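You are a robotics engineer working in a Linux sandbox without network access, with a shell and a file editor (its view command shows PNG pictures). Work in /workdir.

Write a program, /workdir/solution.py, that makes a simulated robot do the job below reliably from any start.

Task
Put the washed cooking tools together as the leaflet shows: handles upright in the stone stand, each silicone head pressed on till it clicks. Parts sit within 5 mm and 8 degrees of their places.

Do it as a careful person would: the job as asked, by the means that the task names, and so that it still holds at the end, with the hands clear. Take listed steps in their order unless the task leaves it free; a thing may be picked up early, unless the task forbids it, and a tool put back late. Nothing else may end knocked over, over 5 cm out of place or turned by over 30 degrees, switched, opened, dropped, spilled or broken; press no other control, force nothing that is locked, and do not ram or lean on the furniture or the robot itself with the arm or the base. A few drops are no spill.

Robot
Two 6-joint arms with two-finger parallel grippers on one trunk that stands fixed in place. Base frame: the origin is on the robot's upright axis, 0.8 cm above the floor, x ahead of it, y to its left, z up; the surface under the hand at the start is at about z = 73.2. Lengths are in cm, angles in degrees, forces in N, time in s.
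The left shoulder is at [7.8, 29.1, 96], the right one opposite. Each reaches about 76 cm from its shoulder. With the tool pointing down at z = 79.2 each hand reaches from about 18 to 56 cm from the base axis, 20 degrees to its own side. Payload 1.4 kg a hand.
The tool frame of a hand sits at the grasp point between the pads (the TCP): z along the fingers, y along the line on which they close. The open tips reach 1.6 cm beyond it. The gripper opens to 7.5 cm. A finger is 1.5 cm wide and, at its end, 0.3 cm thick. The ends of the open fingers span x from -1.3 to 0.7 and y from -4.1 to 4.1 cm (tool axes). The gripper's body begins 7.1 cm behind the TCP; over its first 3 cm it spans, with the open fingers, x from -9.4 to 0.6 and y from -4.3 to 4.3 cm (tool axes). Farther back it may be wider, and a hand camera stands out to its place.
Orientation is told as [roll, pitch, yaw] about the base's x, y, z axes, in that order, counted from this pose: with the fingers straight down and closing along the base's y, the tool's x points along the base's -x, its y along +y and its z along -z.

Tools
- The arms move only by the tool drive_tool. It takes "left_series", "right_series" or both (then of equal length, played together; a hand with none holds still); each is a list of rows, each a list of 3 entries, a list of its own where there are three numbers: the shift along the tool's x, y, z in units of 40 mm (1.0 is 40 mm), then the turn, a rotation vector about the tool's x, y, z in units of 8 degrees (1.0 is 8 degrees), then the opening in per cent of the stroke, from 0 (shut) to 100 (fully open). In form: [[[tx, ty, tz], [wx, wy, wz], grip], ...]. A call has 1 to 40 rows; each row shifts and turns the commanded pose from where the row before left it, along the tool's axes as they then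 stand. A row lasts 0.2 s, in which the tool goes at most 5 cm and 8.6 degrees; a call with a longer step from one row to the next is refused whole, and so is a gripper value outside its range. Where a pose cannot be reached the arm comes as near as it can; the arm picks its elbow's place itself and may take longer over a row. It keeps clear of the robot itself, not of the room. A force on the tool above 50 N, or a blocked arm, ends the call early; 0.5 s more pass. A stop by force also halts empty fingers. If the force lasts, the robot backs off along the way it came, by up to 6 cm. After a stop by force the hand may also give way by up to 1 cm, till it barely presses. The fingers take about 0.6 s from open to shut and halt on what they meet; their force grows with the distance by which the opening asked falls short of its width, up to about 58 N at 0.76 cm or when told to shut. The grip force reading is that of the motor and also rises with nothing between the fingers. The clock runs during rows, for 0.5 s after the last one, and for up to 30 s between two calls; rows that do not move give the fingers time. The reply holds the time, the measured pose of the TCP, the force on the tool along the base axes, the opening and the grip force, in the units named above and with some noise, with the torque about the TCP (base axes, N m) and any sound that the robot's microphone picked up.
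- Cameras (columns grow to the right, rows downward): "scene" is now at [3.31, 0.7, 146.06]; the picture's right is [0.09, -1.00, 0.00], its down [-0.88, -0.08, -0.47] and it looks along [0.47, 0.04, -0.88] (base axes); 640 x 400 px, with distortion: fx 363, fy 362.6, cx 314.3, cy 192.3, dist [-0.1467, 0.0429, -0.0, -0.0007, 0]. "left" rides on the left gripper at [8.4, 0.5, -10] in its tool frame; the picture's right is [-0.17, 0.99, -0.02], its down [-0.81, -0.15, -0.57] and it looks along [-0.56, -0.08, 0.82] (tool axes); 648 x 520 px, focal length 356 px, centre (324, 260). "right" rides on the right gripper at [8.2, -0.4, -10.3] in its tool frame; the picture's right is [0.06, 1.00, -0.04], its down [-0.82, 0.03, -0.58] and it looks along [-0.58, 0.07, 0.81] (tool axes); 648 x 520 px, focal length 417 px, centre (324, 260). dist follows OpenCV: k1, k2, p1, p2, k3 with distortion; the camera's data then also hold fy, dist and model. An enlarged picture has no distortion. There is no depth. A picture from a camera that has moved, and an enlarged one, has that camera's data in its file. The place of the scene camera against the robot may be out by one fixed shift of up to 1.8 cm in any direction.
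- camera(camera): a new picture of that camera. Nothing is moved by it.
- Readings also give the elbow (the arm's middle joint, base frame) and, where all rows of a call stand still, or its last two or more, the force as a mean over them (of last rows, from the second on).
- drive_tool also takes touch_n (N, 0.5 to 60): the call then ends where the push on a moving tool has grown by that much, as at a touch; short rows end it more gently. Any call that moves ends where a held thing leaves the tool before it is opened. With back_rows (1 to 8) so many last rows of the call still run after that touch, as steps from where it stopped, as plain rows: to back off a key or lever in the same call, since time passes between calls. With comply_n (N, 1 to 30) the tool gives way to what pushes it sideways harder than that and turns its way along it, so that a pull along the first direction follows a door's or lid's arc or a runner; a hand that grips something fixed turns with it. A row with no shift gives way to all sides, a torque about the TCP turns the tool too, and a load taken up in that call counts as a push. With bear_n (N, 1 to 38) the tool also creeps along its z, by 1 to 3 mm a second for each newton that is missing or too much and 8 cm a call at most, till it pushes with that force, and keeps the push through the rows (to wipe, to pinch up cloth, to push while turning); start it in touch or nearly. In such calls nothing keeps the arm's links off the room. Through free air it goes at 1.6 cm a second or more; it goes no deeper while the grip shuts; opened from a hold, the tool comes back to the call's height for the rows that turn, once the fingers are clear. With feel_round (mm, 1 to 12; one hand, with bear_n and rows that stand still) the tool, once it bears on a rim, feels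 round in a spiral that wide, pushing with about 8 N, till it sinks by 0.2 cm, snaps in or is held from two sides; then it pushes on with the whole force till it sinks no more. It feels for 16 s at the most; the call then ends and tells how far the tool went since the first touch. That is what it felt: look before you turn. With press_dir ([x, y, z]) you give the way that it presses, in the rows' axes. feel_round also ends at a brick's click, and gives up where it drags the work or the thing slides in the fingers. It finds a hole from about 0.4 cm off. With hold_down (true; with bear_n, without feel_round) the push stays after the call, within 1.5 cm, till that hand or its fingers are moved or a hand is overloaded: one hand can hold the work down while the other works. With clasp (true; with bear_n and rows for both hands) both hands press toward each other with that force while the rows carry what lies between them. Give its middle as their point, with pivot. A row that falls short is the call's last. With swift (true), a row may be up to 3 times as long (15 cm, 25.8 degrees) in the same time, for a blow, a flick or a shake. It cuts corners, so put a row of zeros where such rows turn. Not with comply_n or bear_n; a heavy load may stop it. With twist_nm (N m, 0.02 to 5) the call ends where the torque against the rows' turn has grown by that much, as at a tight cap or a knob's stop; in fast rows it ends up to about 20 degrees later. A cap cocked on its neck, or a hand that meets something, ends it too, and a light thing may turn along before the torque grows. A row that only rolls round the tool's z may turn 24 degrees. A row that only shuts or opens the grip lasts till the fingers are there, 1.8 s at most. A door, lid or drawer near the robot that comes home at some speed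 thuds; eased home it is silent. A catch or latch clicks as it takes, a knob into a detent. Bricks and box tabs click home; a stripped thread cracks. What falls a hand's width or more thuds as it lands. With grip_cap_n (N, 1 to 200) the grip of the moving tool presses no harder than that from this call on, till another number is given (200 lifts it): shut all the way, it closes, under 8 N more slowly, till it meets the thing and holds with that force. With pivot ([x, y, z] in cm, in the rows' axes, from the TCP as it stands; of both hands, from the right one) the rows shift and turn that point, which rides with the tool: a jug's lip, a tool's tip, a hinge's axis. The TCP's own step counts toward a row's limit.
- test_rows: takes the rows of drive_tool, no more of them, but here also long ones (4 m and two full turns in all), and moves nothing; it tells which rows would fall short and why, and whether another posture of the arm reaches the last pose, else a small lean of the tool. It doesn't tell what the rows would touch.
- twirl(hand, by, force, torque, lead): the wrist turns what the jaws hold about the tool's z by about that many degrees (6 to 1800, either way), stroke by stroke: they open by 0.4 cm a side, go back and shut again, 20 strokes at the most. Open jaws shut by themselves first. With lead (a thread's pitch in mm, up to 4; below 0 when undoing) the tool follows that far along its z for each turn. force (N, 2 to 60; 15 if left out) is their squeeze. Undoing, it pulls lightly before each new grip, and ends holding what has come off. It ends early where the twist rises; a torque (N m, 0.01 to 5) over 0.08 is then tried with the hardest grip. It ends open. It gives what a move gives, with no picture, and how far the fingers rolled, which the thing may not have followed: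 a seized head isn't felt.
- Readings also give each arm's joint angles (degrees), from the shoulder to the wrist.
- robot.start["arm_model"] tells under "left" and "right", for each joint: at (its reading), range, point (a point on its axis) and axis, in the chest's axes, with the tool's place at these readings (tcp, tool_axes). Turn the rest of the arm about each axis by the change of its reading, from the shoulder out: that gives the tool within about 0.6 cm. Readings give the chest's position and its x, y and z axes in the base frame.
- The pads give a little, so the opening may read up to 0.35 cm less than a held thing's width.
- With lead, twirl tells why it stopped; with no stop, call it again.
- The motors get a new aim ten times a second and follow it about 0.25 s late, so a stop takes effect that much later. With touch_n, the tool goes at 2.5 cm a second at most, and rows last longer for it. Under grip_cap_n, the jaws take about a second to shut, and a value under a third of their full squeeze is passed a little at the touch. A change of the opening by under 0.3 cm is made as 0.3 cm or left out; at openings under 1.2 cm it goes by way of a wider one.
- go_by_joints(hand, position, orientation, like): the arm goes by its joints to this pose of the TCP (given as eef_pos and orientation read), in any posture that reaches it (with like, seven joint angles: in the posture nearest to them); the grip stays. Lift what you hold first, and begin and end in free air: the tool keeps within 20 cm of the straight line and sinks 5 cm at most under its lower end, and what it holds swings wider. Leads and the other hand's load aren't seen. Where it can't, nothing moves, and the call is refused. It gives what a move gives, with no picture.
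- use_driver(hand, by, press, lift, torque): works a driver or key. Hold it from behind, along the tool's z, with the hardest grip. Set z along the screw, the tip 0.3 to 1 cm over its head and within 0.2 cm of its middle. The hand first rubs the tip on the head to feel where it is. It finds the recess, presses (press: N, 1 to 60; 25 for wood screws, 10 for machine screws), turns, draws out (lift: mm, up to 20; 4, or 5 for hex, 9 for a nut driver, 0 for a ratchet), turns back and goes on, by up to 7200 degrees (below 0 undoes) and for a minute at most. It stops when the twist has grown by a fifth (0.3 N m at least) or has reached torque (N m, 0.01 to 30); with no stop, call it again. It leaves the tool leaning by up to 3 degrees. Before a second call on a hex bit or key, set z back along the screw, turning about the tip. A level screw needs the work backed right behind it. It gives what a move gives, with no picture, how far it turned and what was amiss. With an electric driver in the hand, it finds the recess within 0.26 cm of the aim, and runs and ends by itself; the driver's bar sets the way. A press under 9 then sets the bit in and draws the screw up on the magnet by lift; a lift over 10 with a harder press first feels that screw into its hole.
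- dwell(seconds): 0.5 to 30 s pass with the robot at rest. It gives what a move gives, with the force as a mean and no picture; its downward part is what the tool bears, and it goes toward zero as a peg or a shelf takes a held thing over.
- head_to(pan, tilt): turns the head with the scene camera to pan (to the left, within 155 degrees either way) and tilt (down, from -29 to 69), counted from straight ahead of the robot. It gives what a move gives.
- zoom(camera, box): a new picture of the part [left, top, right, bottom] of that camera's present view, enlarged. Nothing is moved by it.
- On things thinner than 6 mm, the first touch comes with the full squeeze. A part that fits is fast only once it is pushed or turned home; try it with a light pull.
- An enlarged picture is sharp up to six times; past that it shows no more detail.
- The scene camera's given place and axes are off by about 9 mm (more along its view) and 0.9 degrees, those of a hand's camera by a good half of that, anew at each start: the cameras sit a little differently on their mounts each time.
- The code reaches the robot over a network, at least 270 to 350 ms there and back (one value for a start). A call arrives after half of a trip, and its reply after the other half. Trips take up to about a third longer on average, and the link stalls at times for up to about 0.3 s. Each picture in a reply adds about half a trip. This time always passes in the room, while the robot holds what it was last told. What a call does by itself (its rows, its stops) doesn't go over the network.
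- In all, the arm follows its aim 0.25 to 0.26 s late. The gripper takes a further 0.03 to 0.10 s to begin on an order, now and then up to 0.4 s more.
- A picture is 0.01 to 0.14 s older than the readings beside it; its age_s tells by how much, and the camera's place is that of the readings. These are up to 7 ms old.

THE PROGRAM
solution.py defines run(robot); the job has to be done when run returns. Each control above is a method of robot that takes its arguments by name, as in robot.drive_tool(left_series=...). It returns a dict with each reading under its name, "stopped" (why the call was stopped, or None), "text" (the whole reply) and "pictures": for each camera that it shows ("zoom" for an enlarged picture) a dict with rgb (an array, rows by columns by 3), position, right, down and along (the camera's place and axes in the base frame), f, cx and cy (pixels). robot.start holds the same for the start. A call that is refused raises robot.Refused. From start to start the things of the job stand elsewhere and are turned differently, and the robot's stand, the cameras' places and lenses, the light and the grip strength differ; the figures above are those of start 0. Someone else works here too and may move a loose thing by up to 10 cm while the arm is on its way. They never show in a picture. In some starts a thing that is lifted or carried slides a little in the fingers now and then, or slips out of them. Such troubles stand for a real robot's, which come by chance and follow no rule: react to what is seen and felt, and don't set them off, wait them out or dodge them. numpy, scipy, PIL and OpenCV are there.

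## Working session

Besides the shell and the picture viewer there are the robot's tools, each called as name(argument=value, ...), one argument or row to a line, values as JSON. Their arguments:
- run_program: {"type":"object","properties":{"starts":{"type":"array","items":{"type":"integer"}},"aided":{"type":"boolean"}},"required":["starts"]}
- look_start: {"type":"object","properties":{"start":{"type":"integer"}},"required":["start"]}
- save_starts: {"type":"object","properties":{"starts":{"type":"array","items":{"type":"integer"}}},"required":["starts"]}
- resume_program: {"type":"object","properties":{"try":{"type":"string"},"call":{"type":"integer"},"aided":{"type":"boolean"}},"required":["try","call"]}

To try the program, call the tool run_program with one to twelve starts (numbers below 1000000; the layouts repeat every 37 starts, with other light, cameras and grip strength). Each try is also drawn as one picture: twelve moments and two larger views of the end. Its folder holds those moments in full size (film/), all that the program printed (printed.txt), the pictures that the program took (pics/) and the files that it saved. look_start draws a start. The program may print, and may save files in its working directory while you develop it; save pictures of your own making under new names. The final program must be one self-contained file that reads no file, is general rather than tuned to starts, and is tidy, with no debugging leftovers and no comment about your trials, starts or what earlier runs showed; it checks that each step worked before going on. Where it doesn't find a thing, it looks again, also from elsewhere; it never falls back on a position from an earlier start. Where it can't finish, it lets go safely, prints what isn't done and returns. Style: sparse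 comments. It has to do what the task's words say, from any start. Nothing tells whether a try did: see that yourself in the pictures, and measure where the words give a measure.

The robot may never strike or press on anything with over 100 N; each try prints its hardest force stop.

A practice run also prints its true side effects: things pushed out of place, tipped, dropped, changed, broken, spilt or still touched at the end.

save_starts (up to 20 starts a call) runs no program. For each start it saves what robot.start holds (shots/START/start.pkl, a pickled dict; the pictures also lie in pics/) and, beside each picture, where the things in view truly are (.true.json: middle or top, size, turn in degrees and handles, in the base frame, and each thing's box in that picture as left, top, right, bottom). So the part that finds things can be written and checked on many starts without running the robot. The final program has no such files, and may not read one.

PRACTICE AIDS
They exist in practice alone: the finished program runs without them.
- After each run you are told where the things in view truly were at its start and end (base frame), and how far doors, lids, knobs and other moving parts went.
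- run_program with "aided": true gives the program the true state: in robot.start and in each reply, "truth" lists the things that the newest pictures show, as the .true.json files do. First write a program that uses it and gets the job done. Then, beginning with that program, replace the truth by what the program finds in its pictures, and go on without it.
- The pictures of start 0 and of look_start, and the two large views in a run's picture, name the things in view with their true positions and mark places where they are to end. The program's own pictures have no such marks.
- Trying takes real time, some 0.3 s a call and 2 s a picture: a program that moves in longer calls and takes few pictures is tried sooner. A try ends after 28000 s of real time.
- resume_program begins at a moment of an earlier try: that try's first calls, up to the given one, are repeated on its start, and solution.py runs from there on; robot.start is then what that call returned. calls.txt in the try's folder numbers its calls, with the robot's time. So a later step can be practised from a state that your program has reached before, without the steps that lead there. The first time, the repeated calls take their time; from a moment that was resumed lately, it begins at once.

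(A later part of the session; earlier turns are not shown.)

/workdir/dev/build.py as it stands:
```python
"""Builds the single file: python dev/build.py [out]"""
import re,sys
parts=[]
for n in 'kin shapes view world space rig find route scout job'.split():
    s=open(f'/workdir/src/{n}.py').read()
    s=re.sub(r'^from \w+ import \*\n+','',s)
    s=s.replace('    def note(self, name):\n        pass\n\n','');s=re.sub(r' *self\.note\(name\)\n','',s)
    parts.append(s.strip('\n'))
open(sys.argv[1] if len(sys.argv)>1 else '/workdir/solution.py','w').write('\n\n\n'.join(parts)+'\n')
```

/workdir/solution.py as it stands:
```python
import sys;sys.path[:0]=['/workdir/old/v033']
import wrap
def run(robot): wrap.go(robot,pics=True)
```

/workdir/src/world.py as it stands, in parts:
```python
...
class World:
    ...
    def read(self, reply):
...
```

run_program(
  starts=[158,169,153,155,156,159,161,162,164,165,166,167],
)

```text
start 158: the program ran to its end; ended at 1338 s after 834 calls; force stops 0; side effects: none; picture: runs/033_start158/film.png
truly, at the start (base frame, cm): stone utensil stand middle [36.8, -12.4, 76.5], turned -78.0 degrees; beech handle middle [45.8, 32.5, 77.2], turned -115.0 degrees; beech handle middle [44.7, 26.6, 77.2], turned -118.0 degrees; beech handle middle [42.4, 20.5, 77.2], turned -96.0 degrees; beech handle middle [41.6, 16.6, 77.2], turned -93.0 degrees; pink spatula head middle [40.9, -44.0, 80.5], turned 90.0 degrees; green turner head middle [34.3, -35.3, 80.6], turned -92.0 degrees; yellow scraper head middle [48.9, -41.9, 75.9], turned 86.0 degrees; blue brush head middle [28.5, -31.5, 75.7], turned 4.0 degrees; pegged drying board middle [38.7, -40.0, 75.8], turned -92.0 degrees; ribbed drying board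 middle [43.5, 24.0, 75.5], turned -107.0 degrees
truly, at the end (base frame, cm): stone utensil stand middle [36.8, -12.4, 76.5], turned -78.0 degrees; beech handle middle [37.5, -16.0, 84.6], turned -78.0 degrees; beech handle middle [39.1, -23.1, 84.6], turned -77.0 degrees; beech handle middle [34.4, -1.9, 84.6], turned -78.0 degrees; beech handle middle [36.0, -8.9, 84.6], turned -74.0 degrees; pink spatula head middle [34.4, -1.9, 96.2], turned 102.0 degrees; green turner head middle [36.0, -8.9, 96.2], turned -74.0 degrees; yellow scraper head middle [37.5, -16.0, 96.1], turned 102.0 degrees; blue brush head middle [39.1, -23.1, 95.6], turned 103.0 degrees; pegged drying board middle [38.7, -40.0, 75.8], turned -92.0 degrees; ribbed drying board middle [43.5, 24.0, 75.5], turned -107.0 degrees
Setback: the right arm falls short
All four tools are put together.
calls 834 pics 285 robot 1335.5 real 2244 cpu 175

start 169: the program ran to its end; ended at 1509 s after 949 calls; force stops 0; side effects: none; picture: runs/033_start169/film.png
truly, at the start (base frame, cm): stone utensil stand middle [54.9, 10.0, 76.3], turned 106.0 degrees; beech handle middle [49.0, 54.3, 77.0], turned -91.0 degrees; beech handle middle [46.8, 44.2, 77.0], turned -97.0 degrees; beech handle middle [48.9, 38.8, 77.0], turned -86.0 degrees; pink spatula head middle [56.1, -20.0, 80.1], turned 89.0 degrees; green turner head middle [47.6, -11.3, 80.2], turned -91.0 degrees; yellow scraper head middle [43.2, -12.9, 76.0], turned -176.0 degrees; blue brush head middle [61.2, -24.0, 76.0], turned 27.0 degrees; ribbed drying board middle [48.2, 47.5, 75.4], turned -93.0 degrees; pegged drying board middle [51.8, -15.7, 75.6], turned -91.0 degrees
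truly, at the end (base frame, cm): stone utensil stand middle [54.9, 10.0, 76.3], turned 106.0 degrees; beech handle middle [54.0, 13.3, 84.1], turned 106.0 degrees; beech handle middle [55.9, 6.7, 84.1], turned -74.0 degrees; beech handle middle [57.6, 0.1, 84.1], turned 106.0 degrees; beech handle middle [52.0, 20.1, 84.1], turned 106.0 degrees; pink spatula head middle [52.0, 20.1, 95.1], turned 107.0 degrees; green turner head middle [54.1, 13.4, 95.2], turned -74.0 degrees; yellow scraper head middle [55.9, 6.7, 95.2], turned 106.0 degrees; blue brush head middle [57.6, 0.1, 94.6], turned 107.0 degrees; ribbed drying board middle [48.2, 47.5, 75.4], turned -93.0 degrees; pegged drying board middle [51.5, -15.8, 75.6], turned -90.0 degrees
Setback: stopped in row 5 (left hand): the held thing left the tool
Setback: yellow is not home yet
Setback: blue is not home yet
All four tools are put together.
calls 949 pics 330 robot 1506.3 real 2407 cpu 121

start 153: the program ran to its end; ended at 996 s after 671 calls; force stops 0; side effects: none; picture: runs/033_start153/film.png
truly, at the start (base frame, cm): stone utensil stand middle [43.9, 14.2, 75.8], turned 171.0 degrees; beech handle middle [46.3, 56.3, 76.5], turned -96.0 degrees; beech handle middle [41.7, 52.8, 76.4], turned -105.0 degrees; beech handle middle [43.7, 47.0, 76.5], turned -99.0 degrees; beech handle middle [43.5, 41.2, 76.5], turned -92.0 degrees; pink spatula head middle [52.8, -18.2, 79.6], turned 89.0 degrees; green turner head middle [42.8, -11.3, 79.6], turned -93.0 degrees; yellow scraper head middle [47.5, -11.2, 75.5], turned -39.0 degrees; blue brush head middle [37.3, -16.6, 75.1], turned 99.0 degrees; pegged drying board middle [46.9, -15.8, 75.1], turned -93.0 degrees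; ribbed drying board middle [44.6, 50.2, 74.9], turned -101.0 degrees
truly, at the end (base frame, cm): stone utensil stand middle [43.9, 14.2, 75.8], turned 171.0 degrees; beech handle middle [47.3, 13.7, 83.4], turned -9.0 degrees; beech handle middle [54.1, 12.6, 83.4], turned -9.0 degrees; beech handle middle [40.6, 14.7, 83.4], turned -9.0 degrees; beech handle middle [33.9, 15.7, 83.4], turned -8.0 degrees; pink spatula head middle [33.9, 15.7, 94.3], turned 172.0 degrees; green turner head middle [40.6, 14.7, 94.4], turned -8.0 degrees; yellow scraper head middle [47.3, 13.7, 94.3], turned -7.0 degrees; blue brush head middle [54.1, 12.5, 93.8], turned 173.0 degrees; ribbed drying board middle [44.6, 50.2, 74.9], turned -101.0 degrees; pegged drying board middle [46.9, -15.8, 75.1], turned -93.0 degrees
All four tools are put together.
calls 671 pics 237 robot 993.5 real 1701 cpu 80

start 155: the program ran to its end; ended at 1036 s after 724 calls; force stops 0; side effects: none; picture: runs/033_start155/film.png
truly, at the start (base frame, cm): stone utensil stand middle [45.3, -2.0, 76.6], turned 24.0 degrees; beech handle middle [46.0, 46.0, 77.5], turned -109.0 degrees; beech handle middle [44.8, 40.7, 77.5], turned 74.0 degrees; beech handle middle [46.1, 34.7, 77.5], turned 64.0 degrees; beech handle middle [41.6, 29.4, 77.5], turned 60.0 degrees; pink spatula head middle [36.6, -35.5, 80.5], turned 54.0 degrees; green turner head middle [33.7, -26.2, 80.5], turned -113.0 degrees; yellow scraper head middle [41.8, -25.4, 76.3], turned -143.0 degrees; blue brush head middle [26.9, -36.1, 76.5], turned -126.0 degrees; pegged drying board middle [36.0, -31.8, 76.0], turned -113.0 degrees; ribbed drying board middle [44.6, 38.0, 75.8], turned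 -106.0 degrees
truly, at the end (base frame, cm): stone utensil stand middle [45.3, -2.0, 76.6], turned 24.0 degrees; beech handle middle [48.4, -0.7, 84.4], turned -157.0 degrees; beech handle middle [35.8, -6.2, 84.4], turned -157.0 degrees; beech handle middle [54.8, 2.1, 84.4], turned -157.0 degrees; beech handle middle [42.1, -3.4, 84.4], turned -158.0 degrees; pink spatula head middle [54.8, 2.1, 95.4], turned 23.0 degrees; green turner head middle [48.5, -0.7, 95.5], turned -157.0 degrees; yellow scraper head middle [42.1, -3.4, 95.4], turned -158.0 degrees; blue brush head middle [35.9, -6.3, 94.9], turned -157.0 degrees; pegged drying board middle [35.8, -32.1, 76.0], turned -112.0 degrees; ribbed drying board middle [44.6, 38.0, 75.8], turned -106.0 degrees; checked napkin middle [62.3, -57.6, 76.7], its own corners [[69.3, -56.4, 75.6], [64.9, -64.9, 74.7], [55.7, -56.9, 74.7], [64.8, -46.7, 75.0]], 17% lying open
All four tools are put together.
calls 724 pics 258 robot 1033.4 real 1756 cpu 80

start 156: the program ran to its end; ended at 1023 s after 700 calls; force stops 0; side effects: none; picture: runs/033_start156/film.png
truly, at the start (base frame, cm): stone utensil stand middle [50.2, -0.3, 75.8], turned 161.0 degrees; beech handle middle [46.2, 46.4, 76.7], turned -80.0 degrees; beech handle middle [47.6, 41.0, 76.7], turned -80.0 degrees; beech handle middle [47.0, 37.0, 76.7], turned -74.0 degrees; beech handle middle [49.5, 29.5, 76.7], turned -91.0 degrees; pink spatula head middle [55.7, -33.0, 79.6], turned 116.0 degrees; green turner head middle [45.6, -24.2, 79.6], turned -76.0 degrees; yellow scraper head middle [48.8, -20.7, 75.4], turned -87.0 degrees; blue brush head middle [42.7, -34.1, 75.2], turned 26.0 degrees; ribbed drying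 board middle [47.4, 38.2, 74.9], turned -75.0 degrees; pegged drying board middle [50.7, -27.4, 75.1], turned -76.0 degrees
truly, at the end (base frame, cm): stone utensil stand middle [50.2, -0.3, 75.8], turned 161.0 degrees; beech handle middle [60.0, -3.6, 83.4], turned 158.0 degrees; beech handle middle [53.5, -1.4, 83.4], turned 162.0 degrees; beech handle middle [47.0, 0.7, 83.4], turned -18.0 degrees; beech handle middle [40.5, 2.9, 83.4], turned 162.0 degrees; pink spatula head middle [40.5, 2.9, 94.4], turned 163.0 degrees; green turner head middle [47.0, 0.7, 94.4], turned -19.0 degrees; yellow scraper head middle [53.5, -1.4, 94.3], turned 162.0 degrees; blue brush head middle [60.0, -3.6, 93.8], turned 161.0 degrees; ribbed drying board middle [47.4, 38.2, 74.9], turned -75.0 degrees; pegged drying board middle [50.7, -27.4, 75.1], turned -76.0 degrees
All four tools are put together.
calls 700 pics 246 robot 1020.6 real 1745 cpu 80

start 159: the program ran to its end; ended at 1259 s after 826 calls; force stops 0; side effects: none; picture: runs/033_start159/film.png
truly, at the start (base frame, cm): stone utensil stand middle [52.0, -14.2, 75.2], turned 15.0 degrees; beech handle middle [58.8, 33.7, 75.7], turned 111.0 degrees; beech handle middle [58.5, 27.6, 75.8], turned -91.0 degrees; beech handle middle [58.6, 23.0, 75.8], turned 92.0 degrees; beech handle middle [60.3, 16.7, 75.7], turned 85.0 degrees; pink spatula head middle [56.0, -41.7, 79.1], turned 101.0 degrees; green turner head middle [47.4, -31.4, 79.2], turned -86.0 degrees; yellow scraper head middle [51.8, -41.4, 74.8], turned 17.0 degrees; blue brush head middle [45.6, -44.4, 75.0], turned 1.0 degrees; pegged drying board middle [52.1, -35.5, 74.5], turned -86.0 degrees; ribbed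 drying board middle [59.0, 25.2, 74.2], turned -88.0 degrees
truly, at the end (base frame, cm): stone utensil stand middle [52.0, -14.2, 75.2], turned 15.0 degrees; beech handle middle [62.2, -11.6, 83.1], turned 15.0 degrees; beech handle middle [55.4, -13.4, 83.1], turned -167.0 degrees; beech handle middle [48.5, -15.1, 83.1], turned -166.0 degrees; beech handle middle [41.8, -16.9, 83.1], turned 14.0 degrees; pink spatula head middle [62.2, -11.6, 94.4], turned -165.0 degrees; green turner head middle [55.4, -13.4, 94.4], turned -167.0 degrees; yellow scraper head middle [48.5, -15.1, 94.3], turned -167.0 degrees; blue brush head middle [41.9, -16.9, 93.8], turned -166.0 degrees; pegged drying board middle [52.1, -35.6, 74.5], turned -86.0 degrees; ribbed drying board middle [59.0, 25.2, 74.2], turned -88.0 degrees
All four tools are put together.
calls 826 pics 282 robot 1257.1 real 2054 cpu 82

start 161: the program ran to its end; ended at 993 s after 652 calls; force stops 0; side effects: none; picture: runs/033_start161/film.png
truly, at the start (base frame, cm): stone utensil stand middle [47.7, -7.6, 76.4], turned -34.0 degrees; beech handle middle [46.5, 34.0, 77.2], turned -87.0 degrees; beech handle middle [47.6, 30.7, 77.2], turned -87.0 degrees; beech handle middle [48.8, 25.3, 77.2], turned -81.0 degrees; beech handle middle [47.5, 20.2, 77.2], turned -87.0 degrees; pink spatula head middle [54.4, -41.2, 80.4], turned 100.0 degrees; green turner head middle [44.7, -32.3, 80.5], turned -78.0 degrees; yellow scraper head middle [59.4, -37.7, 76.1], turned 49.0 degrees; blue brush head middle [42.3, -44.0, 76.2], turned -31.0 degrees; pegged drying board middle [50.0, -35.8, 75.7], turned -78.0 degrees; ribbed drying board middle [48.1, 28.3, 75.5],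 turned -87.0 degrees
truly, at the end (base frame, cm): stone utensil stand middle [47.7, -7.6, 76.4], turned -34.0 degrees; beech handle middle [44.7, -5.6, 84.5], turned -34.0 degrees; beech handle middle [50.6, -9.6, 84.5], turned -34.0 degrees; beech handle middle [38.8, -1.8, 84.5], turned -34.0 degrees; beech handle middle [56.5, -13.6, 84.5], turned -33.0 degrees; pink spatula head middle [56.5, -13.6, 95.8], turned 149.0 degrees; green turner head middle [50.6, -9.6, 95.9], turned -34.0 degrees; yellow scraper head middle [44.7, -5.6, 95.8], turned 148.0 degrees; blue brush head middle [38.8, -1.8, 95.3], turned 147.0 degrees; pegged drying board middle [50.1, -35.7, 75.7], turned -78.0 degrees; ribbed drying board middle [48.1, 28.3, 75.5], turned -87.0 degrees
All four tools are put together.
calls 652 pics 243 robot 990.6 real 1677 cpu 108

start 162: the program ran to its end; ended at 1021 s after 654 calls; force stops 0; side effects: none; picture: runs/033_start162/film.png
truly, at the start (base frame, cm): stone utensil stand middle [50.8, 7.2, 76.7], turned 146.0 degrees; beech handle middle [39.4, 52.1, 77.3], turned -42.0 degrees; beech handle middle [42.6, 47.5, 77.3], turned -51.0 degrees; beech handle middle [44.8, 44.4, 77.3], turned -46.0 degrees; beech handle middle [47.7, 39.4, 77.3], turned -48.0 degrees; pink spatula head middle [53.9, -21.0, 80.9], turned 98.0 degrees; green turner head middle [44.6, -13.0, 81.0], turned -80.0 degrees; yellow scraper head middle [41.6, -22.1, 76.3], turned -38.0 degrees; blue brush head middle [49.2, -11.7, 76.5], turned -169.0 degrees; ribbed drying board middle [44.3, 46.0, 75.6], turned -51.0 degrees; pegged drying board middle [50.1, -16.9, 76.0], turned -80.0 degrees
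truly, at the end (base frame, cm): stone utensil stand middle [50.8, 7.2, 76.7], turned 146.0 degrees; beech handle middle [54.0, 5.0, 85.3], turned -34.0 degrees; beech handle middle [41.3, 13.6, 85.3], turned 147.0 degrees; beech handle middle [60.3, 0.8, 85.3], turned 147.0 degrees; beech handle middle [47.6, 9.3, 85.3], turned -34.0 degrees; pink spatula head middle [41.3, 13.6, 97.4], turned 147.0 degrees; green turner head middle [47.6, 9.3, 97.5], turned -34.0 degrees; yellow scraper head middle [54.0, 5.0, 97.3], turned 146.0 degrees; blue brush head middle [60.3, 0.8, 96.8], turned 146.0 degrees; ribbed drying board middle [44.3, 46.0, 75.6], turned -51.0 degrees; pegged drying board middle [50.2, -16.9, 76.0], turned -80.0 degrees
All four tools are put together.
calls 654 pics 243 robot 1018.5 real 1837 cpu 88

start 164: the program ran to its end; ended at 998 s after 697 calls; force stops 0; side effects: none; picture: runs/033_start164/film.png
truly, at the start (base frame, cm): stone utensil stand middle [47.3, 4.5, 76.1], turned -42.0 degrees; beech handle middle [51.8, 45.7, 77.0], turned -86.0 degrees; beech handle middle [50.1, 40.1, 77.0], turned -100.0 degrees; beech handle middle [48.4, 35.5, 77.0], turned -105.0 degrees; beech handle middle [48.0, 30.3, 77.0], turned -98.0 degrees; pink spatula head middle [48.4, -24.4, 80.2], turned 96.0 degrees; green turner head middle [38.3, -16.3, 80.3], turned -84.0 degrees; yellow scraper head middle [40.9, -29.9, 75.8], turned 84.0 degrees; blue brush head middle [33.2, -17.0, 75.8], turned 35.0 degrees; pegged drying board middle [43.4, -20.4, 75.4], turned -84.0 degrees; ribbed drying board middle [50.0, 38.0, 75.2], turned -103.0 degrees
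truly, at the end (base frame, cm): stone utensil stand middle [47.3, 4.5, 76.1], turned -42.0 degrees; beech handle middle [55.5, -2.8, 84.4], turned 138.0 degrees; beech handle middle [50.0, 2.1, 84.4], turned -42.0 degrees; beech handle middle [39.1, 11.8, 84.4], turned 139.0 degrees; beech handle middle [44.5, 6.9, 84.4], turned -42.0 degrees; pink spatula head middle [39.1, 11.8, 96.1], turned 139.0 degrees; green turner head middle [44.5, 7.0, 96.2], turned -42.0 degrees; yellow scraper head middle [50.0, 2.1, 96.1], turned 138.0 degrees; blue brush head middle [55.5, -2.8, 95.5], turned 139.0 degrees; ribbed drying board middle [50.0, 38.0, 75.2], turned -103.0 degrees; pegged drying board middle [43.2, -20.4, 75.4], turned -84.0 degrees
Setback: the fingers met something short of blue
Setback: blue is not home yet
All four tools are put together.
calls 697 pics 246 robot 996.6 real 1665 cpu 80

start 165: the program ran to its end; ended at 979 s after 683 calls; force stops 0; side effects: none; picture: runs/033_start165/film.png
truly, at the start (base frame, cm): stone utensil stand middle [42.1, 2.8, 76.8], turned -30.0 degrees; beech handle middle [44.4, 43.3, 77.3], turned -69.0 degrees; beech handle middle [46.8, 36.9, 77.3], turned -77.0 degrees; beech handle middle [48.5, 32.3, 77.3], turned -69.0 degrees; beech handle middle [51.2, 27.0, 77.3], turned -66.0 degrees; pink spatula head middle [52.9, -25.7, 81.0], turned 112.0 degrees; green turner head middle [39.3, -22.0, 81.0], turned -64.0 degrees; yellow scraper head middle [44.4, -24.1, 76.5], turned 108.0 degrees; blue brush head middle [44.1, -17.4, 76.6], turned 175.0 degrees; ribbed drying board middle [48.1, 34.8, 75.7], turned -69.0 degrees; pegged drying board middle [45.6, -24.3, 76.1],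 turned -64.0 degrees
truly, at the end (base frame, cm): stone utensil stand middle [42.1, 2.8, 76.8], turned -30.0 degrees; beech handle middle [51.9, -2.8, 85.2], turned -29.0 degrees; beech handle middle [38.8, 4.7, 85.2], turned -29.0 degrees; beech handle middle [32.4, 8.4, 85.2], turned 151.0 degrees; beech handle middle [45.4, 1.0, 85.2], turned -30.0 degrees; pink spatula head middle [32.4, 8.4, 97.1], turned 151.0 degrees; green turner head middle [38.8, 4.7, 97.2], turned -29.0 degrees; yellow scraper head middle [45.4, 1.0, 97.1], turned 150.0 degrees; blue brush head middle [51.9, -2.8, 96.6], turned 152.0 degrees; ribbed drying board middle [48.1, 34.8, 75.7], turned -69.0 degrees; pegged drying board middle [45.6, -24.2, 76.1], turned -64.0 degrees
All four tools are put together.
calls 683 pics 240 robot 977.0 real 1627 cpu 81

start 166: the program ran to its end; ended at 962 s after 677 calls; force stops 0; side effects: none; picture: runs/033_start166/film.png
truly, at the start (base frame, cm): stone utensil stand middle [43.1, -7.1, 76.8], turned 44.0 degrees; beech handle middle [51.3, 40.1, 77.5], turned -139.0 degrees; beech handle middle [48.8, 35.6, 77.5], turned -126.0 degrees; beech handle middle [45.4, 31.2, 77.5], turned -137.0 degrees; beech handle middle [41.7, 25.7, 77.5], turned -128.0 degrees; pink spatula head middle [48.5, -35.6, 80.6], turned 89.0 degrees; green turner head middle [41.2, -25.1, 80.6], turned -92.0 degrees; yellow scraper head middle [53.3, -35.9, 76.4], turned 121.0 degrees; blue brush head middle [37.7, -39.5, 76.4], turned 35.0 degrees; ribbed drying board middle [46.6, 33.0, 75.9], turned -127.0 degrees; pegged drying board middle [45.3, -29.5, 76.1], turned -92.0 degrees
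truly, at the end (base frame, cm): stone utensil stand middle [43.1, -7.1, 76.8], turned 44.0 degrees; beech handle middle [50.4, -0.1, 84.4], turned -136.0 degrees; beech handle middle [35.7, -14.2, 84.4], turned -137.0 degrees; beech handle middle [40.7, -9.5, 84.4], turned -137.0 degrees; beech handle middle [45.5, -4.7, 84.4], turned -136.0 degrees; pink spatula head middle [50.4, -0.1, 95.3], turned -136.0 degrees; green turner head middle [45.5, -4.7, 95.3], turned -137.0 degrees; yellow scraper head middle [40.7, -9.5, 95.2], turned 43.0 degrees; blue brush head middle [35.7, -14.2, 94.8], turned 43.0 degrees; ribbed drying board middle [46.6, 33.0, 75.9], turned -127.0 degrees; pegged drying board middle [45.4, -29.6, 76.1], turned -91.0 degrees
All four tools are put together.
calls 677 pics 243 robot 959.8 real 1648 cpu 78

start 167: the program ran to its end; ended at 956 s after 676 calls; force stops 0; side effects: none; picture: runs/033_start167/film.png
truly, at the start (base frame, cm): stone utensil stand middle [43.3, 0.2, 76.1], turned 13.0 degrees; beech handle middle [42.8, 49.4, 77.0], turned -108.0 degrees; beech handle middle [40.0, 45.0, 77.0], turned -111.0 degrees; beech handle middle [39.0, 41.1, 77.0], turned -114.0 degrees; beech handle middle [35.9, 35.8, 77.0], turned -117.0 degrees; pink spatula head middle [42.5, -31.6, 79.8], turned 125.0 degrees; green turner head middle [33.4, -25.4, 79.9], turned -69.0 degrees; yellow scraper head middle [43.8, -23.6, 75.8], turned 119.0 degrees; blue brush head middle [31.7, -31.3, 76.0], turned -91.0 degrees; pegged drying board middle [38.8, -27.8, 75.4], turned -69.0 degrees; ribbed drying board middle [39.6, 42.8, 75.3], turned -111.0 degrees
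truly, at the end (base frame, cm): stone utensil stand middle [43.3, 0.2, 76.1], turned 13.0 degrees; beech handle middle [40.1, -0.5, 83.6], turned -167.0 degrees; beech handle middle [53.1, 2.5, 83.6], turned -168.0 degrees; beech handle middle [46.6, 1.0, 83.6], turned -167.0 degrees; beech handle middle [33.6, -2.0, 83.6], turned -167.0 degrees; pink spatula head middle [33.6, -2.0, 94.4], turned -166.0 degrees; green turner head middle [40.1, -0.5, 94.4], turned 14.0 degrees; yellow scraper head middle [46.6, 1.0, 94.3], turned -167.0 degrees; blue brush head middle [53.1, 2.5, 93.9], turned -168.0 degrees; ribbed drying board middle [39.6, 42.8, 75.3], turned -111.0 degrees; pegged drying board middle [38.8, -27.8, 75.4], turned -69.0 degrees; checked napkin middle [68.6, -49.2, 76.3], its own corners [[75.5, -47.2, 75.1], [72.1, -56.2, 74.2], [62.0, -49.3, 74.2], [69.8, -38.1, 74.6]], 17% lying open
All four tools are put together.
calls 676 pics 240 robot 953.8 real 1688 cpu 80
```

```bash
cd /workdir && python dev/p5.py 033 | cut -c1-240; python dev/p6.py 033 | grep "^handle" ; for d in runs/033_*; do echo $d snaps $(grep -c "snap" $d/trace.txt) leant $(grep -ci "leant" $d/trace.txt) thud $(grep -c thud $d/trace.txt); done; grep -h TROUBLE runs/033_*/trace.txt | cut -c1-120
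```

```text
handle True 48 hold rms [0.22 0.03 0.25 0.18 1.24 0.23] p95 [0.4 0.1 0.6 0.4 2.5 0.5] miss rms [0.11 0.1  3.83 0.23 0.24 0.26 0.05]
head True 48 hold rms [0.14 0.06 0.21 2.51 1.41 0.7 ] p95 [0.2 0.1 0.5 2.8 3.  1.4] miss rms [0.07 0.07 3.22 0.29 0.3  0.6  0.04]
head False 2 hold rms [0.09 0.05 0.43 1.   1.97 0.5 ] p95 [0.1 0.1 0.6 1.  2.6 0.7] miss rms [0.03 0.15 3.51 0.14 1.28 1.49 0.04]
   033_start153 625 blue hold [1.0, -2.7, 0.1] before [0.04, 0.05, 3.68, -0.0, 1.8, -2.1, 0.035] after [-0.1, -0.01, 2.85, -0.1, 0.4, -0.1]  right blue w3.9/75d
   033_start159 419 pink hold [1.0, 0.7, -0.7] before [-0.0, 0.21, 3.34, 0.2, -0.2, 0.1, 0.036] after [0.24, -0.06, 2.88, -0.3, 0.1, 0.2]  right pink t5.7/45d
handle pick w 48 twist first,last; tilt first,last rms [0.05 0.08 0.37 0.36] median abs [0.02 0.02 0.2  0.2 ]
handle pass w 30 twist first,last; tilt first,last rms [0.06 0.35 0.18 0.2 ] median abs [0.04 0.18 0.14 0.14]
handle pass t 17 twist first,last; tilt first,last rms [0.12 0.16 0.29 0.1 ] median abs [0.07 0.12 0.14 0.07]
runs/033_start153 snaps 4 leant 0 thud 0
runs/033_start155 snaps 4 leant 0 thud 0
runs/033_start156 snaps 4 leant 0 thud 0
runs/033_start158 snaps 4 leant 0 thud 0
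runs/033_start159 snaps 4 leant 0 thud 0
runs/033_start161 snaps 4 leant 0 thud 0
runs/033_start162 snaps 4 leant 0 thud 0
runs/033_start164 snaps 4 leant 0 thud 0
runs/033_start165 snaps 4 leant 0 thud 0
runs/033_start166 snaps 4 leant 0 thud 0
runs/033_start167 snaps 4 leant 0 thud 0
runs/033_start169 snaps 4 leant 0 thud 0
 534   892 TROUBLE the right arm falls short
 576   845 TROUBLE the fingers met something short of blue
 655   939 TROUBLE blue is not home yet
 109   283 TROUBLE stopped in row 5 (left hand): the held thing left the tool
 714  1159 TROUBLE yellow is not home yet
 889  1418 TROUBLE blue is not home yet
```

View /workdir/runs/033_start161/film.png

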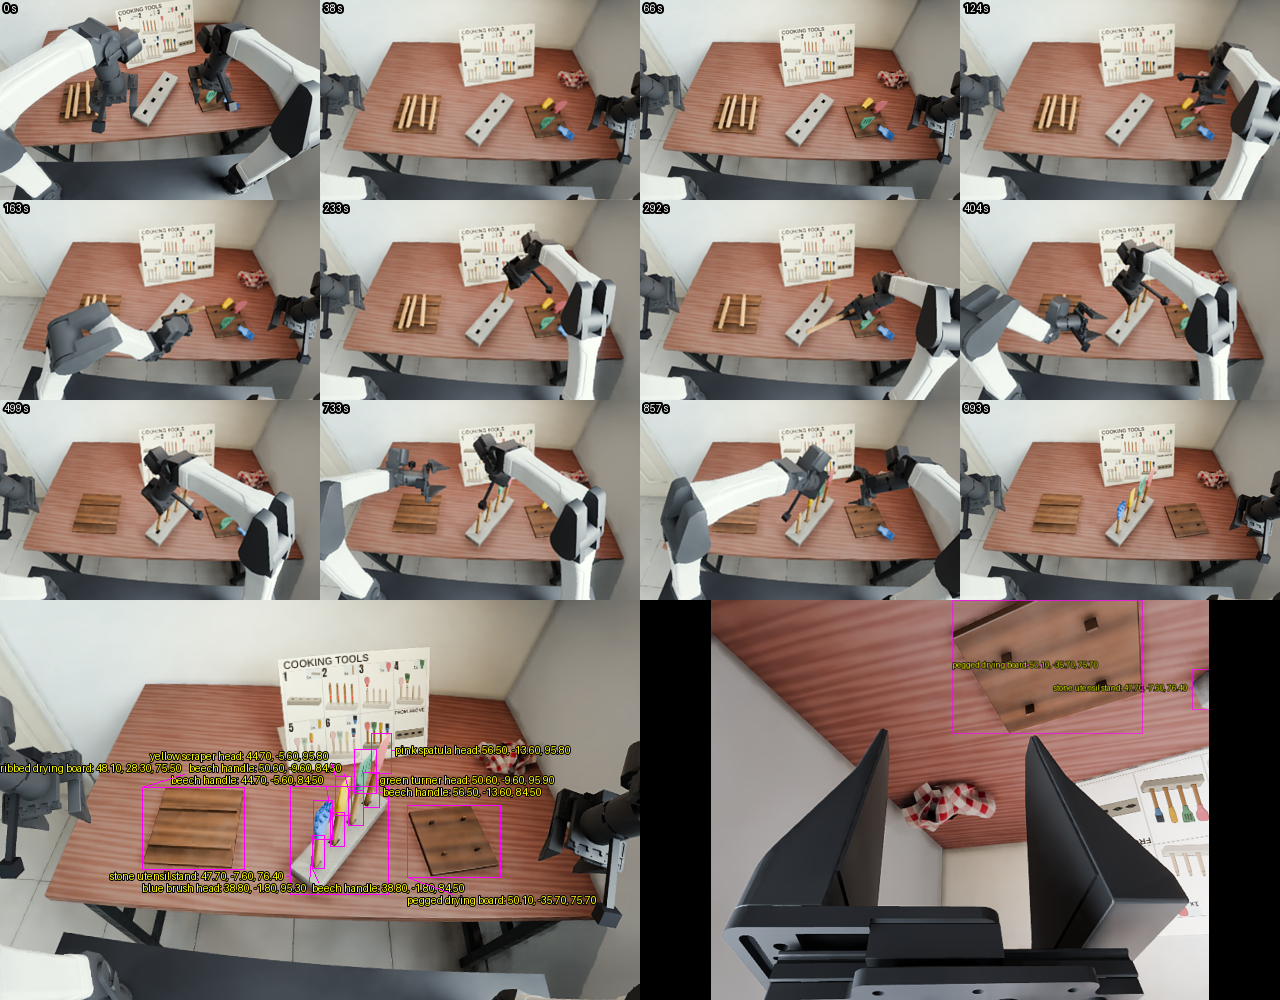

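```bash
cd /workdir && python dev/build.py && cp solution.py old/final_034.py && wc -l solution.py && python - <<'E'
import ast,re,collections
s=open('/workdir/solution.py').read();t=ast.parse(s)
print('longest',max(map(len,s.split('\n'))))
names=collections.Counter(re.findall(r'[A-Za-z_]\w*',s))
defs=[n.name for n in ast.walk(t) if isinstance(n,(ast.FunctionDef,ast.ClassDef))]+[x.id for n in ast.walk(t) if isinstance(n,ast.Assign) for x in ast.walk(n.targets[0]) if isinstance(x,ast.Name)]
print('unused',[d for d in set(defs) if names[d]<2])
top=collections.Counter([n.name for n in t.body if isinstance(n,(ast.FunctionDef,ast.ClassDef))]+[x.id for n in t.body if isinstance(n,ast.Assign) for x in ast.walk(n.targets[0]) if isinstance(x,ast.Name) and isinstance(x.ctx,ast.Store)])
print('twice',[k for k,v in top.items() if v>1])
E
grep -n "import\|open(\|print(\|truth\|note\|sleep" solution.py; grep -n "#" solution.py; python -c "import solution"; rm -rf __pycache__
```

```text
2073 solution.py
longest 120
unused []
twice []
6:import contextlib
7:import copy
8:import functools
9:import itertools
10:import re
12:import cv2
13:import numpy as np
14:from scipy.linalg import block_diag
15:from scipy.spatial.transform import Rotation
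2054:                print("Setback:", trouble)
2067:        print("Not fitted: " + ", ".join(undone) if undone else "All four tools are put together.")
17:# ---- Geometry and the arms' kinematics (cm, degrees) ----
166:# ---- Shapes of the things and of the gripper, at nominal size ----
168:# Cross-sections: height, width, thickness, squareness.
188:# A finger's sections: z, front x, back x, inner y, outer y at the front and at the back.
328:# ---- Pictures ----
330:# Hue span (degrees) and least strength of each colour, in log(R/G), log(G/B).
446:# ---- What is known: one Kalman filter over the robot's errors and the things' poses ----
747:# ---- Keeping clear ----
915:# ---- Moving the arms and taking pictures ----
1080:# ---- Finding things ----
1083:# Places on the leaflet's face, in mm from its top left corner.
1254:# ---- Choosing grasps and hand-overs ----
1260:# Where a part may be held: closing axis, distance from its axis, height from its lower end, cost.
1268:# Degrees by which the hand may come askew to a lying part, about its length and about the vertical.
1477:# ---- Keeping track of things ----
1702:# ---- The job ----
2029:            # The stand's ends are alike; where it lies crosswise, the row begins on the left as in the leaflet.
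```

run_program(
  starts=[168,171,172,187,188,189],
)

```text
start 168: the program ran to its end; ended at 1069 s after 720 calls; force stops 0; side effects: none; picture: runs/034_start168/film.png
truly, at the start (base frame, cm): stone utensil stand middle [53.9, 8.8, 76.3], turned -151.0 degrees; beech handle middle [46.4, 48.5, 76.9], turned -47.0 degrees; beech handle middle [49.1, 44.0, 76.9], turned -42.0 degrees; beech handle middle [51.8, 40.3, 76.9], turned -50.0 degrees; beech handle middle [55.6, 36.8, 76.9], turned -49.0 degrees; pink spatula head middle [54.2, -26.4, 80.3], turned 106.0 degrees; green turner head middle [45.2, -20.0, 80.4], turned -90.0 degrees; yellow scraper head middle [54.4, -16.3, 76.0], turned -134.0 degrees; blue brush head middle [40.5, -34.0, 75.7], turned -157.0 degrees; pegged drying board middle [49.6, -24.5, 75.6], turned -90.0 degrees; ribbed drying board middle [51.7, 41.9, 75.3], turned -49.0 degrees
truly, at the end (base frame, cm): stone utensil stand middle [53.9, 8.8, 76.3], turned -151.0 degrees; beech handle middle [57.0, 10.6, 84.4], turned -151.0 degrees; beech handle middle [50.9, 7.1, 84.4], turned -151.0 degrees; beech handle middle [44.5, 3.7, 84.4], turned -152.0 degrees; beech handle middle [63.3, 14.0, 84.4], turned -148.0 degrees; pink spatula head middle [63.3, 14.0, 95.8], turned -148.0 degrees; green turner head middle [57.0, 10.6, 95.8], turned 29.0 degrees; yellow scraper head middle [50.9, 7.1, 95.7], turned -151.0 degrees; blue brush head middle [44.6, 3.7, 95.2], turned -152.0 degrees; ribbed drying board middle [51.7, 41.9, 75.3], turned -49.0 degrees; pegged drying board middle [49.7, -24.5, 75.6], turned -90.0 degrees
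All four tools are put together.

start 171: the program ran to its end; ended at 975 s after 647 calls; force stops 0; side effects: none; picture: runs/034_start171/film.png
truly, at the start (base frame, cm): stone utensil stand middle [49.9, 3.5, 76.0], turned 139.0 degrees; beech handle middle [58.1, 52.4, 76.8], turned -93.0 degrees; beech handle middle [57.2, 48.8, 76.8], turned -90.0 degrees; beech handle middle [56.7, 43.3, 76.8], turned -99.0 degrees; beech handle middle [56.9, 36.7, 76.8], turned -93.0 degrees; pink spatula head middle [50.6, -21.4, 79.7], turned 99.0 degrees; green turner head middle [41.5, -16.4, 79.7], turned -71.0 degrees; yellow scraper head middle [46.4, -29.6, 75.1], turned 101.0 degrees; blue brush head middle [45.1, -17.2, 75.8], turned -14.0 degrees; pegged drying board middle [46.8, -19.0, 75.3], turned -71.0 degrees; ribbed drying board middle [57.4, 45.5, 75.1], turned -99.0 degrees
truly, at the end (base frame, cm): stone utensil stand middle [49.9, 3.5, 76.0], turned 139.0 degrees; beech handle middle [42.3, 10.1, 83.5], turned 138.0 degrees; beech handle middle [47.3, 5.7, 83.5], turned -40.0 degrees; beech handle middle [52.3, 1.2, 83.5], turned -41.0 degrees; beech handle middle [57.4, -3.1, 83.5], turned -40.0 degrees; pink spatula head middle [42.3, 10.1, 94.2], turned 139.0 degrees; green turner head middle [47.3, 5.7, 94.3], turned -40.0 degrees; yellow scraper head middle [52.3, 1.3, 94.1], turned 140.0 degrees; blue brush head middle [57.4, -3.1, 93.7], turned 140.0 degrees; ribbed drying board middle [57.4, 45.5, 75.1], turned -99.0 degrees; pegged drying board middle [46.9, -18.9, 75.3], turned -72.0 degrees
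Setback: stopped in row 7 (left hand): the held thing left the tool
All four tools are put together.

start 172: the program ran to its end; ended at 952 s after 632 calls; force stops 0; side effects: none; picture: runs/034_start172/film.png
truly, at the start (base frame, cm): stone utensil stand middle [42.8, -10.9, 75.7], turned 39.0 degrees; beech handle middle [44.7, 35.4, 76.4], turned -96.0 degrees; beech handle middle [45.3, 31.6, 76.4], turned -93.0 degrees; beech handle middle [43.9, 27.5, 76.4], turned -90.0 degrees; beech handle middle [44.4, 23.2, 76.4], turned -81.0 degrees; pink spatula head middle [49.3, -43.8, 79.9], turned 107.0 degrees; green turner head middle [40.3, -33.7, 80.0], turned -85.0 degrees; yellow scraper head middle [42.3, -48.8, 75.0], turned -127.0 degrees; blue brush head middle [37.2, -29.8, 75.4], turned -88.0 degrees; pegged drying board middle [45.5, -38.1, 75.0], turned -85.0 degrees; ribbed drying board middle [44.3, 29.7, 74.6], turned -90.0 degrees
truly, at the end (base frame, cm): stone utensil stand middle [42.8, -10.9, 75.7], turned 39.0 degrees; beech handle middle [51.7, -3.7, 84.3], turned -142.0 degrees; beech handle middle [45.8, -8.5, 84.3], turned -143.0 degrees; beech handle middle [39.9, -13.2, 84.3], turned -141.0 degrees; beech handle middle [33.9, -18.0, 84.3], turned -140.0 degrees; pink spatula head middle [51.7, -3.7, 96.4], turned -143.0 degrees; green turner head middle [45.8, -8.5, 96.5], turned 36.0 degrees; yellow scraper head middle [39.9, -13.2, 96.4], turned 39.0 degrees; blue brush head middle [34.0, -18.0, 95.9], turned 41.0 degrees; pegged drying board middle [45.5, -37.9, 75.0], turned -85.0 degrees; ribbed drying board middle [44.3, 29.7, 74.6], turned -90.0 degrees
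Setback: stopped in row 6 (left hand): the held thing left the tool
All four tools are put together.

start 187: the program ran to its end; ended at 1028 s after 689 calls; force stops 0; side effects: none; picture: runs/034_start187/film.png
truly, at the start (base frame, cm): stone utensil stand middle [42.8, 6.5, 75.6], turned 171.0 degrees; beech handle middle [46.1, 42.5, 76.3], turned -93.0 degrees; beech handle middle [44.5, 37.2, 76.3], turned -96.0 degrees; beech handle middle [44.1, 32.0, 76.3], turned -92.0 degrees; beech handle middle [43.2, 27.0, 76.3], turned -98.0 degrees; pink spatula head middle [52.0, -27.2, 79.7], turned 118.0 degrees; green turner head middle [38.8, -24.0, 79.7], turned -65.0 degrees; yellow scraper head middle [45.9, -17.0, 75.3], turned 92.0 degrees; blue brush head middle [46.6, -30.2, 75.5], turned 177.0 degrees; pegged drying board middle [44.8, -26.2, 74.9], turned -65.0 degrees; ribbed drying board middle [44.6, 34.8, 74.6], turned -96.0 degrees
truly, at the end (base frame, cm): stone utensil stand middle [42.8, 6.5, 75.6], turned 171.0 degrees; beech handle middle [53.6, 4.8, 83.8], turned 171.0 degrees; beech handle middle [46.4, 6.0, 83.8], turned 171.0 degrees; beech handle middle [32.0, 8.2, 83.8], turned 172.0 degrees; beech handle middle [39.2, 7.1, 83.8], turned -8.0 degrees; pink spatula head middle [32.0, 8.2, 95.5], turned 172.0 degrees; green turner head middle [39.1, 7.1, 95.5], turned -8.0 degrees; yellow scraper head middle [46.4, 6.0, 95.4], turned 171.0 degrees; blue brush head middle [53.6, 4.7, 94.9], turned 171.0 degrees; ribbed drying board middle [44.6, 34.8, 74.6], turned -96.0 degrees; pegged drying board middle [44.8, -26.3, 74.9], turned -65.0 degrees
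Setback: stopped in row 7 (left hand): the held thing left the tool
All four tools are put together.

start 188: the program ran to its end; ended at 1236 s after 806 calls; force stops 0; side effects: none; picture: runs/034_start188/film.png
truly, at the start (base frame, cm): stone utensil stand middle [44.3, 7.9, 76.3], turned 25.0 degrees; beech handle middle [45.5, 44.1, 77.0], turned -72.0 degrees; beech handle middle [48.0, 40.0, 77.0], turned -69.0 degrees; beech handle middle [50.6, 35.1, 77.0], turned -64.0 degrees; beech handle middle [51.5, 31.1, 77.0], turned -62.0 degrees; pink spatula head middle [52.4, -22.1, 80.3], turned 115.0 degrees; green turner head middle [38.8, -19.3, 80.4], turned -68.0 degrees; yellow scraper head middle [43.6, -11.9, 75.9], turned -104.0 degrees; blue brush head middle [57.5, -27.1, 75.5], turned -156.0 degrees; pegged drying board middle [44.7, -21.8, 75.6], turned -68.0 degrees; ribbed drying board middle [48.8, 37.0, 75.3], turned -62.0 degrees
truly, at the end (base frame, cm): stone utensil stand middle [44.3, 7.9, 76.3], turned 25.0 degrees; beech handle middle [54.0, 12.5, 84.4], turned -157.0 degrees; beech handle middle [47.6, 9.4, 84.4], turned -154.0 degrees; beech handle middle [34.5, 3.2, 84.4], turned -154.0 degrees; beech handle middle [41.0, 6.4, 84.4], turned -155.0 degrees; pink spatula head middle [54.0, 12.5, 95.9], turned 23.0 degrees; green turner head middle [47.5, 9.4, 96.0], turned 27.0 degrees; yellow scraper head middle [41.0, 6.4, 95.9], turned -155.0 degrees; blue brush head middle [34.5, 3.2, 95.4], turned -156.0 degrees; ribbed drying board middle [48.8, 37.0, 75.3], turned -62.0 degrees; pegged drying board middle [44.8, -21.6, 75.6], turned -68.0 degrees
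Setback: handle 4 is not home yet
Setback: the right arm does not reach
Setback: blue has slid in the fingers
Setback: blue has slid in the fingers
Setback: blue has slid in the fingers
Setback: blue is laid down, to be taken up afresh
All four tools are put together.

start 189: the program ran to its end; ended at 1065 s after 697 calls; force stops 0; side effects: none; picture: runs/034_start189/film.png
truly, at the start (base frame, cm): stone utensil stand middle [48.3, 9.3, 76.5], turned -35.0 degrees; beech handle middle [51.5, 52.4, 77.1], turned -103.0 degrees; beech handle middle [49.7, 47.5, 77.1], turned -111.0 degrees; beech handle middle [48.4, 41.8, 77.1], turned -112.0 degrees; beech handle middle [44.3, 37.5, 77.1], turned -108.0 degrees; pink spatula head middle [46.6, -28.1, 80.7], turned 55.0 degrees; green turner head middle [44.8, -15.0, 80.7], turned -127.0 degrees; yellow scraper head middle [44.1, -24.8, 76.2], turned -43.0 degrees; blue brush head middle [39.3, -16.8, 76.2], turned -127.0 degrees; ribbed drying board middle [48.1, 45.8, 75.4], turned -110.0 degrees; pegged drying board middle [45.7, -21.5, 75.8], turned -127.0 degrees
truly, at the end (base frame, cm): stone utensil stand middle [48.3, 9.3, 76.5], turned -35.0 degrees; beech handle middle [51.3, 7.1, 84.9], turned -34.0 degrees; beech handle middle [57.4, 2.9, 84.9], turned 146.0 degrees; beech handle middle [39.0, 15.7, 84.9], turned 144.0 degrees; beech handle middle [45.1, 11.4, 84.9], turned -35.0 degrees; pink spatula head middle [39.0, 15.7, 96.9], turned 144.0 degrees; green turner head middle [45.2, 11.4, 97.0], turned 145.0 degrees; yellow scraper head middle [51.3, 7.1, 96.9], turned 146.0 degrees; blue brush head middle [57.4, 2.9, 96.3], turned 146.0 degrees; ribbed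 drying board middle [48.1, 45.8, 75.4], turned -110.0 degrees; pegged drying board middle [45.8, -21.6, 75.8], turned -127.0 degrees
Setback: green could not be brought to its seat as it was held
All four tools are put together.
```

```bash
cd /workdir && cmp solution.py old/final_034.py && echo same; for s in 171 172 187; do echo == $s; ls runs/034_start$s | tr '\n' ' '; echo; grep -n -B6 -A1 "left the tool" runs/034_start$s/calls.txt | cut -c1-170; done; head -3 runs/034_start171/calls.txt | cut -c1-200; grep -H "left the tool" runs/0{26,27,28,29,30,31,32,33}_*/trace.txt | grep TROUBLE | cut -c1-130
```

```text
same
== 171
calls.txt film film.png pics printed.txt solution.py 
== 172
calls.txt film film.png pics printed.txt solution.py 
== 187
calls.txt film film.png pics printed.txt solution.py 
1 2.3 s drive_tool
2 4.3 s drive_tool
3 5.7 s head_to
runs/026_start58/trace.txt:  87   215 TROUBLE stopped in row 9 (left hand): the held thing left the tool
runs/026_start58/trace.txt: 746  1197 TROUBLE stopped in row 5 (right hand): the held thing left the tool
runs/027_start85/trace.txt: 186   332 TROUBLE stopped in row 9 (right hand): the held thing left the tool
runs/028_start98/trace.txt: 326   547 TROUBLE stopped in row 6 (left hand): the held thing left the tool
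runs/029_start115/trace.txt: 453   711 TROUBLE stopped in row 7 (right hand): the held thing left the tool
runs/030_start116/trace.txt: 211   362 TROUBLE stopped in row 5 (left hand): the held thing left the tool
runs/031_start132/trace.txt:  79   207 TROUBLE stopped in row 7 (left hand): the held thing left the tool
runs/031_start136/trace.txt: 229   406 TROUBLE stopped in row 6 (left hand): the held thing left the tool
runs/031_start149/trace.txt: 265   522 TROUBLE stopped in row 6 (left hand): the held thing left the tool
runs/032_start170/trace.txt:  67   163 TROUBLE stopped in row 7 (left hand): the held thing left the tool
runs/033_start169/trace.txt: 109   283 TROUBLE stopped in row 5 (left hand): the held thing left the tool
```

View /workdir/runs/034_start171/film.png

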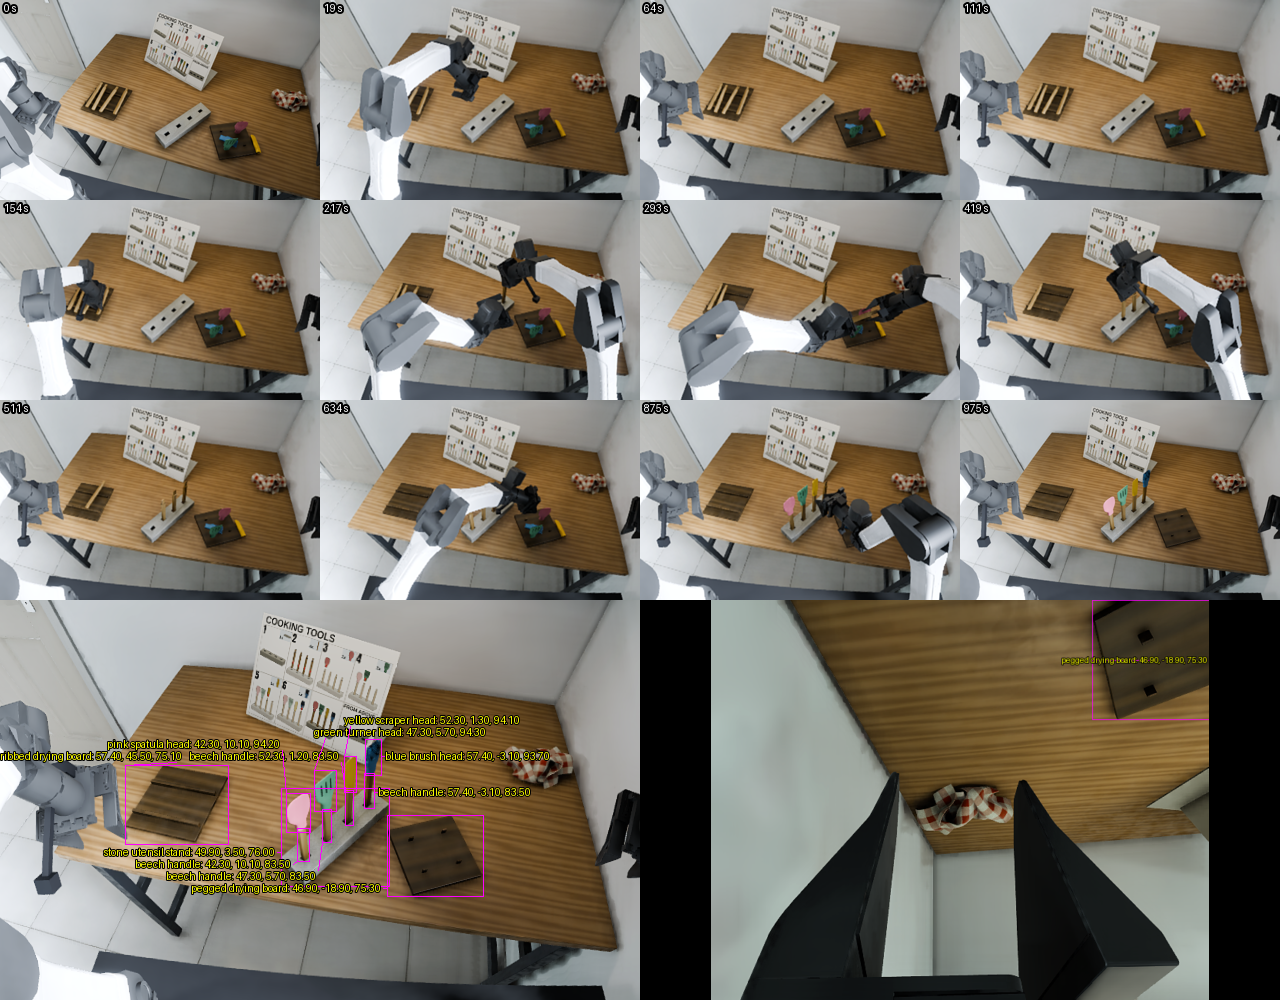

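```bash
cd /workdir && cmp solution.py old/final_034.py && echo same
```

```text
same
```

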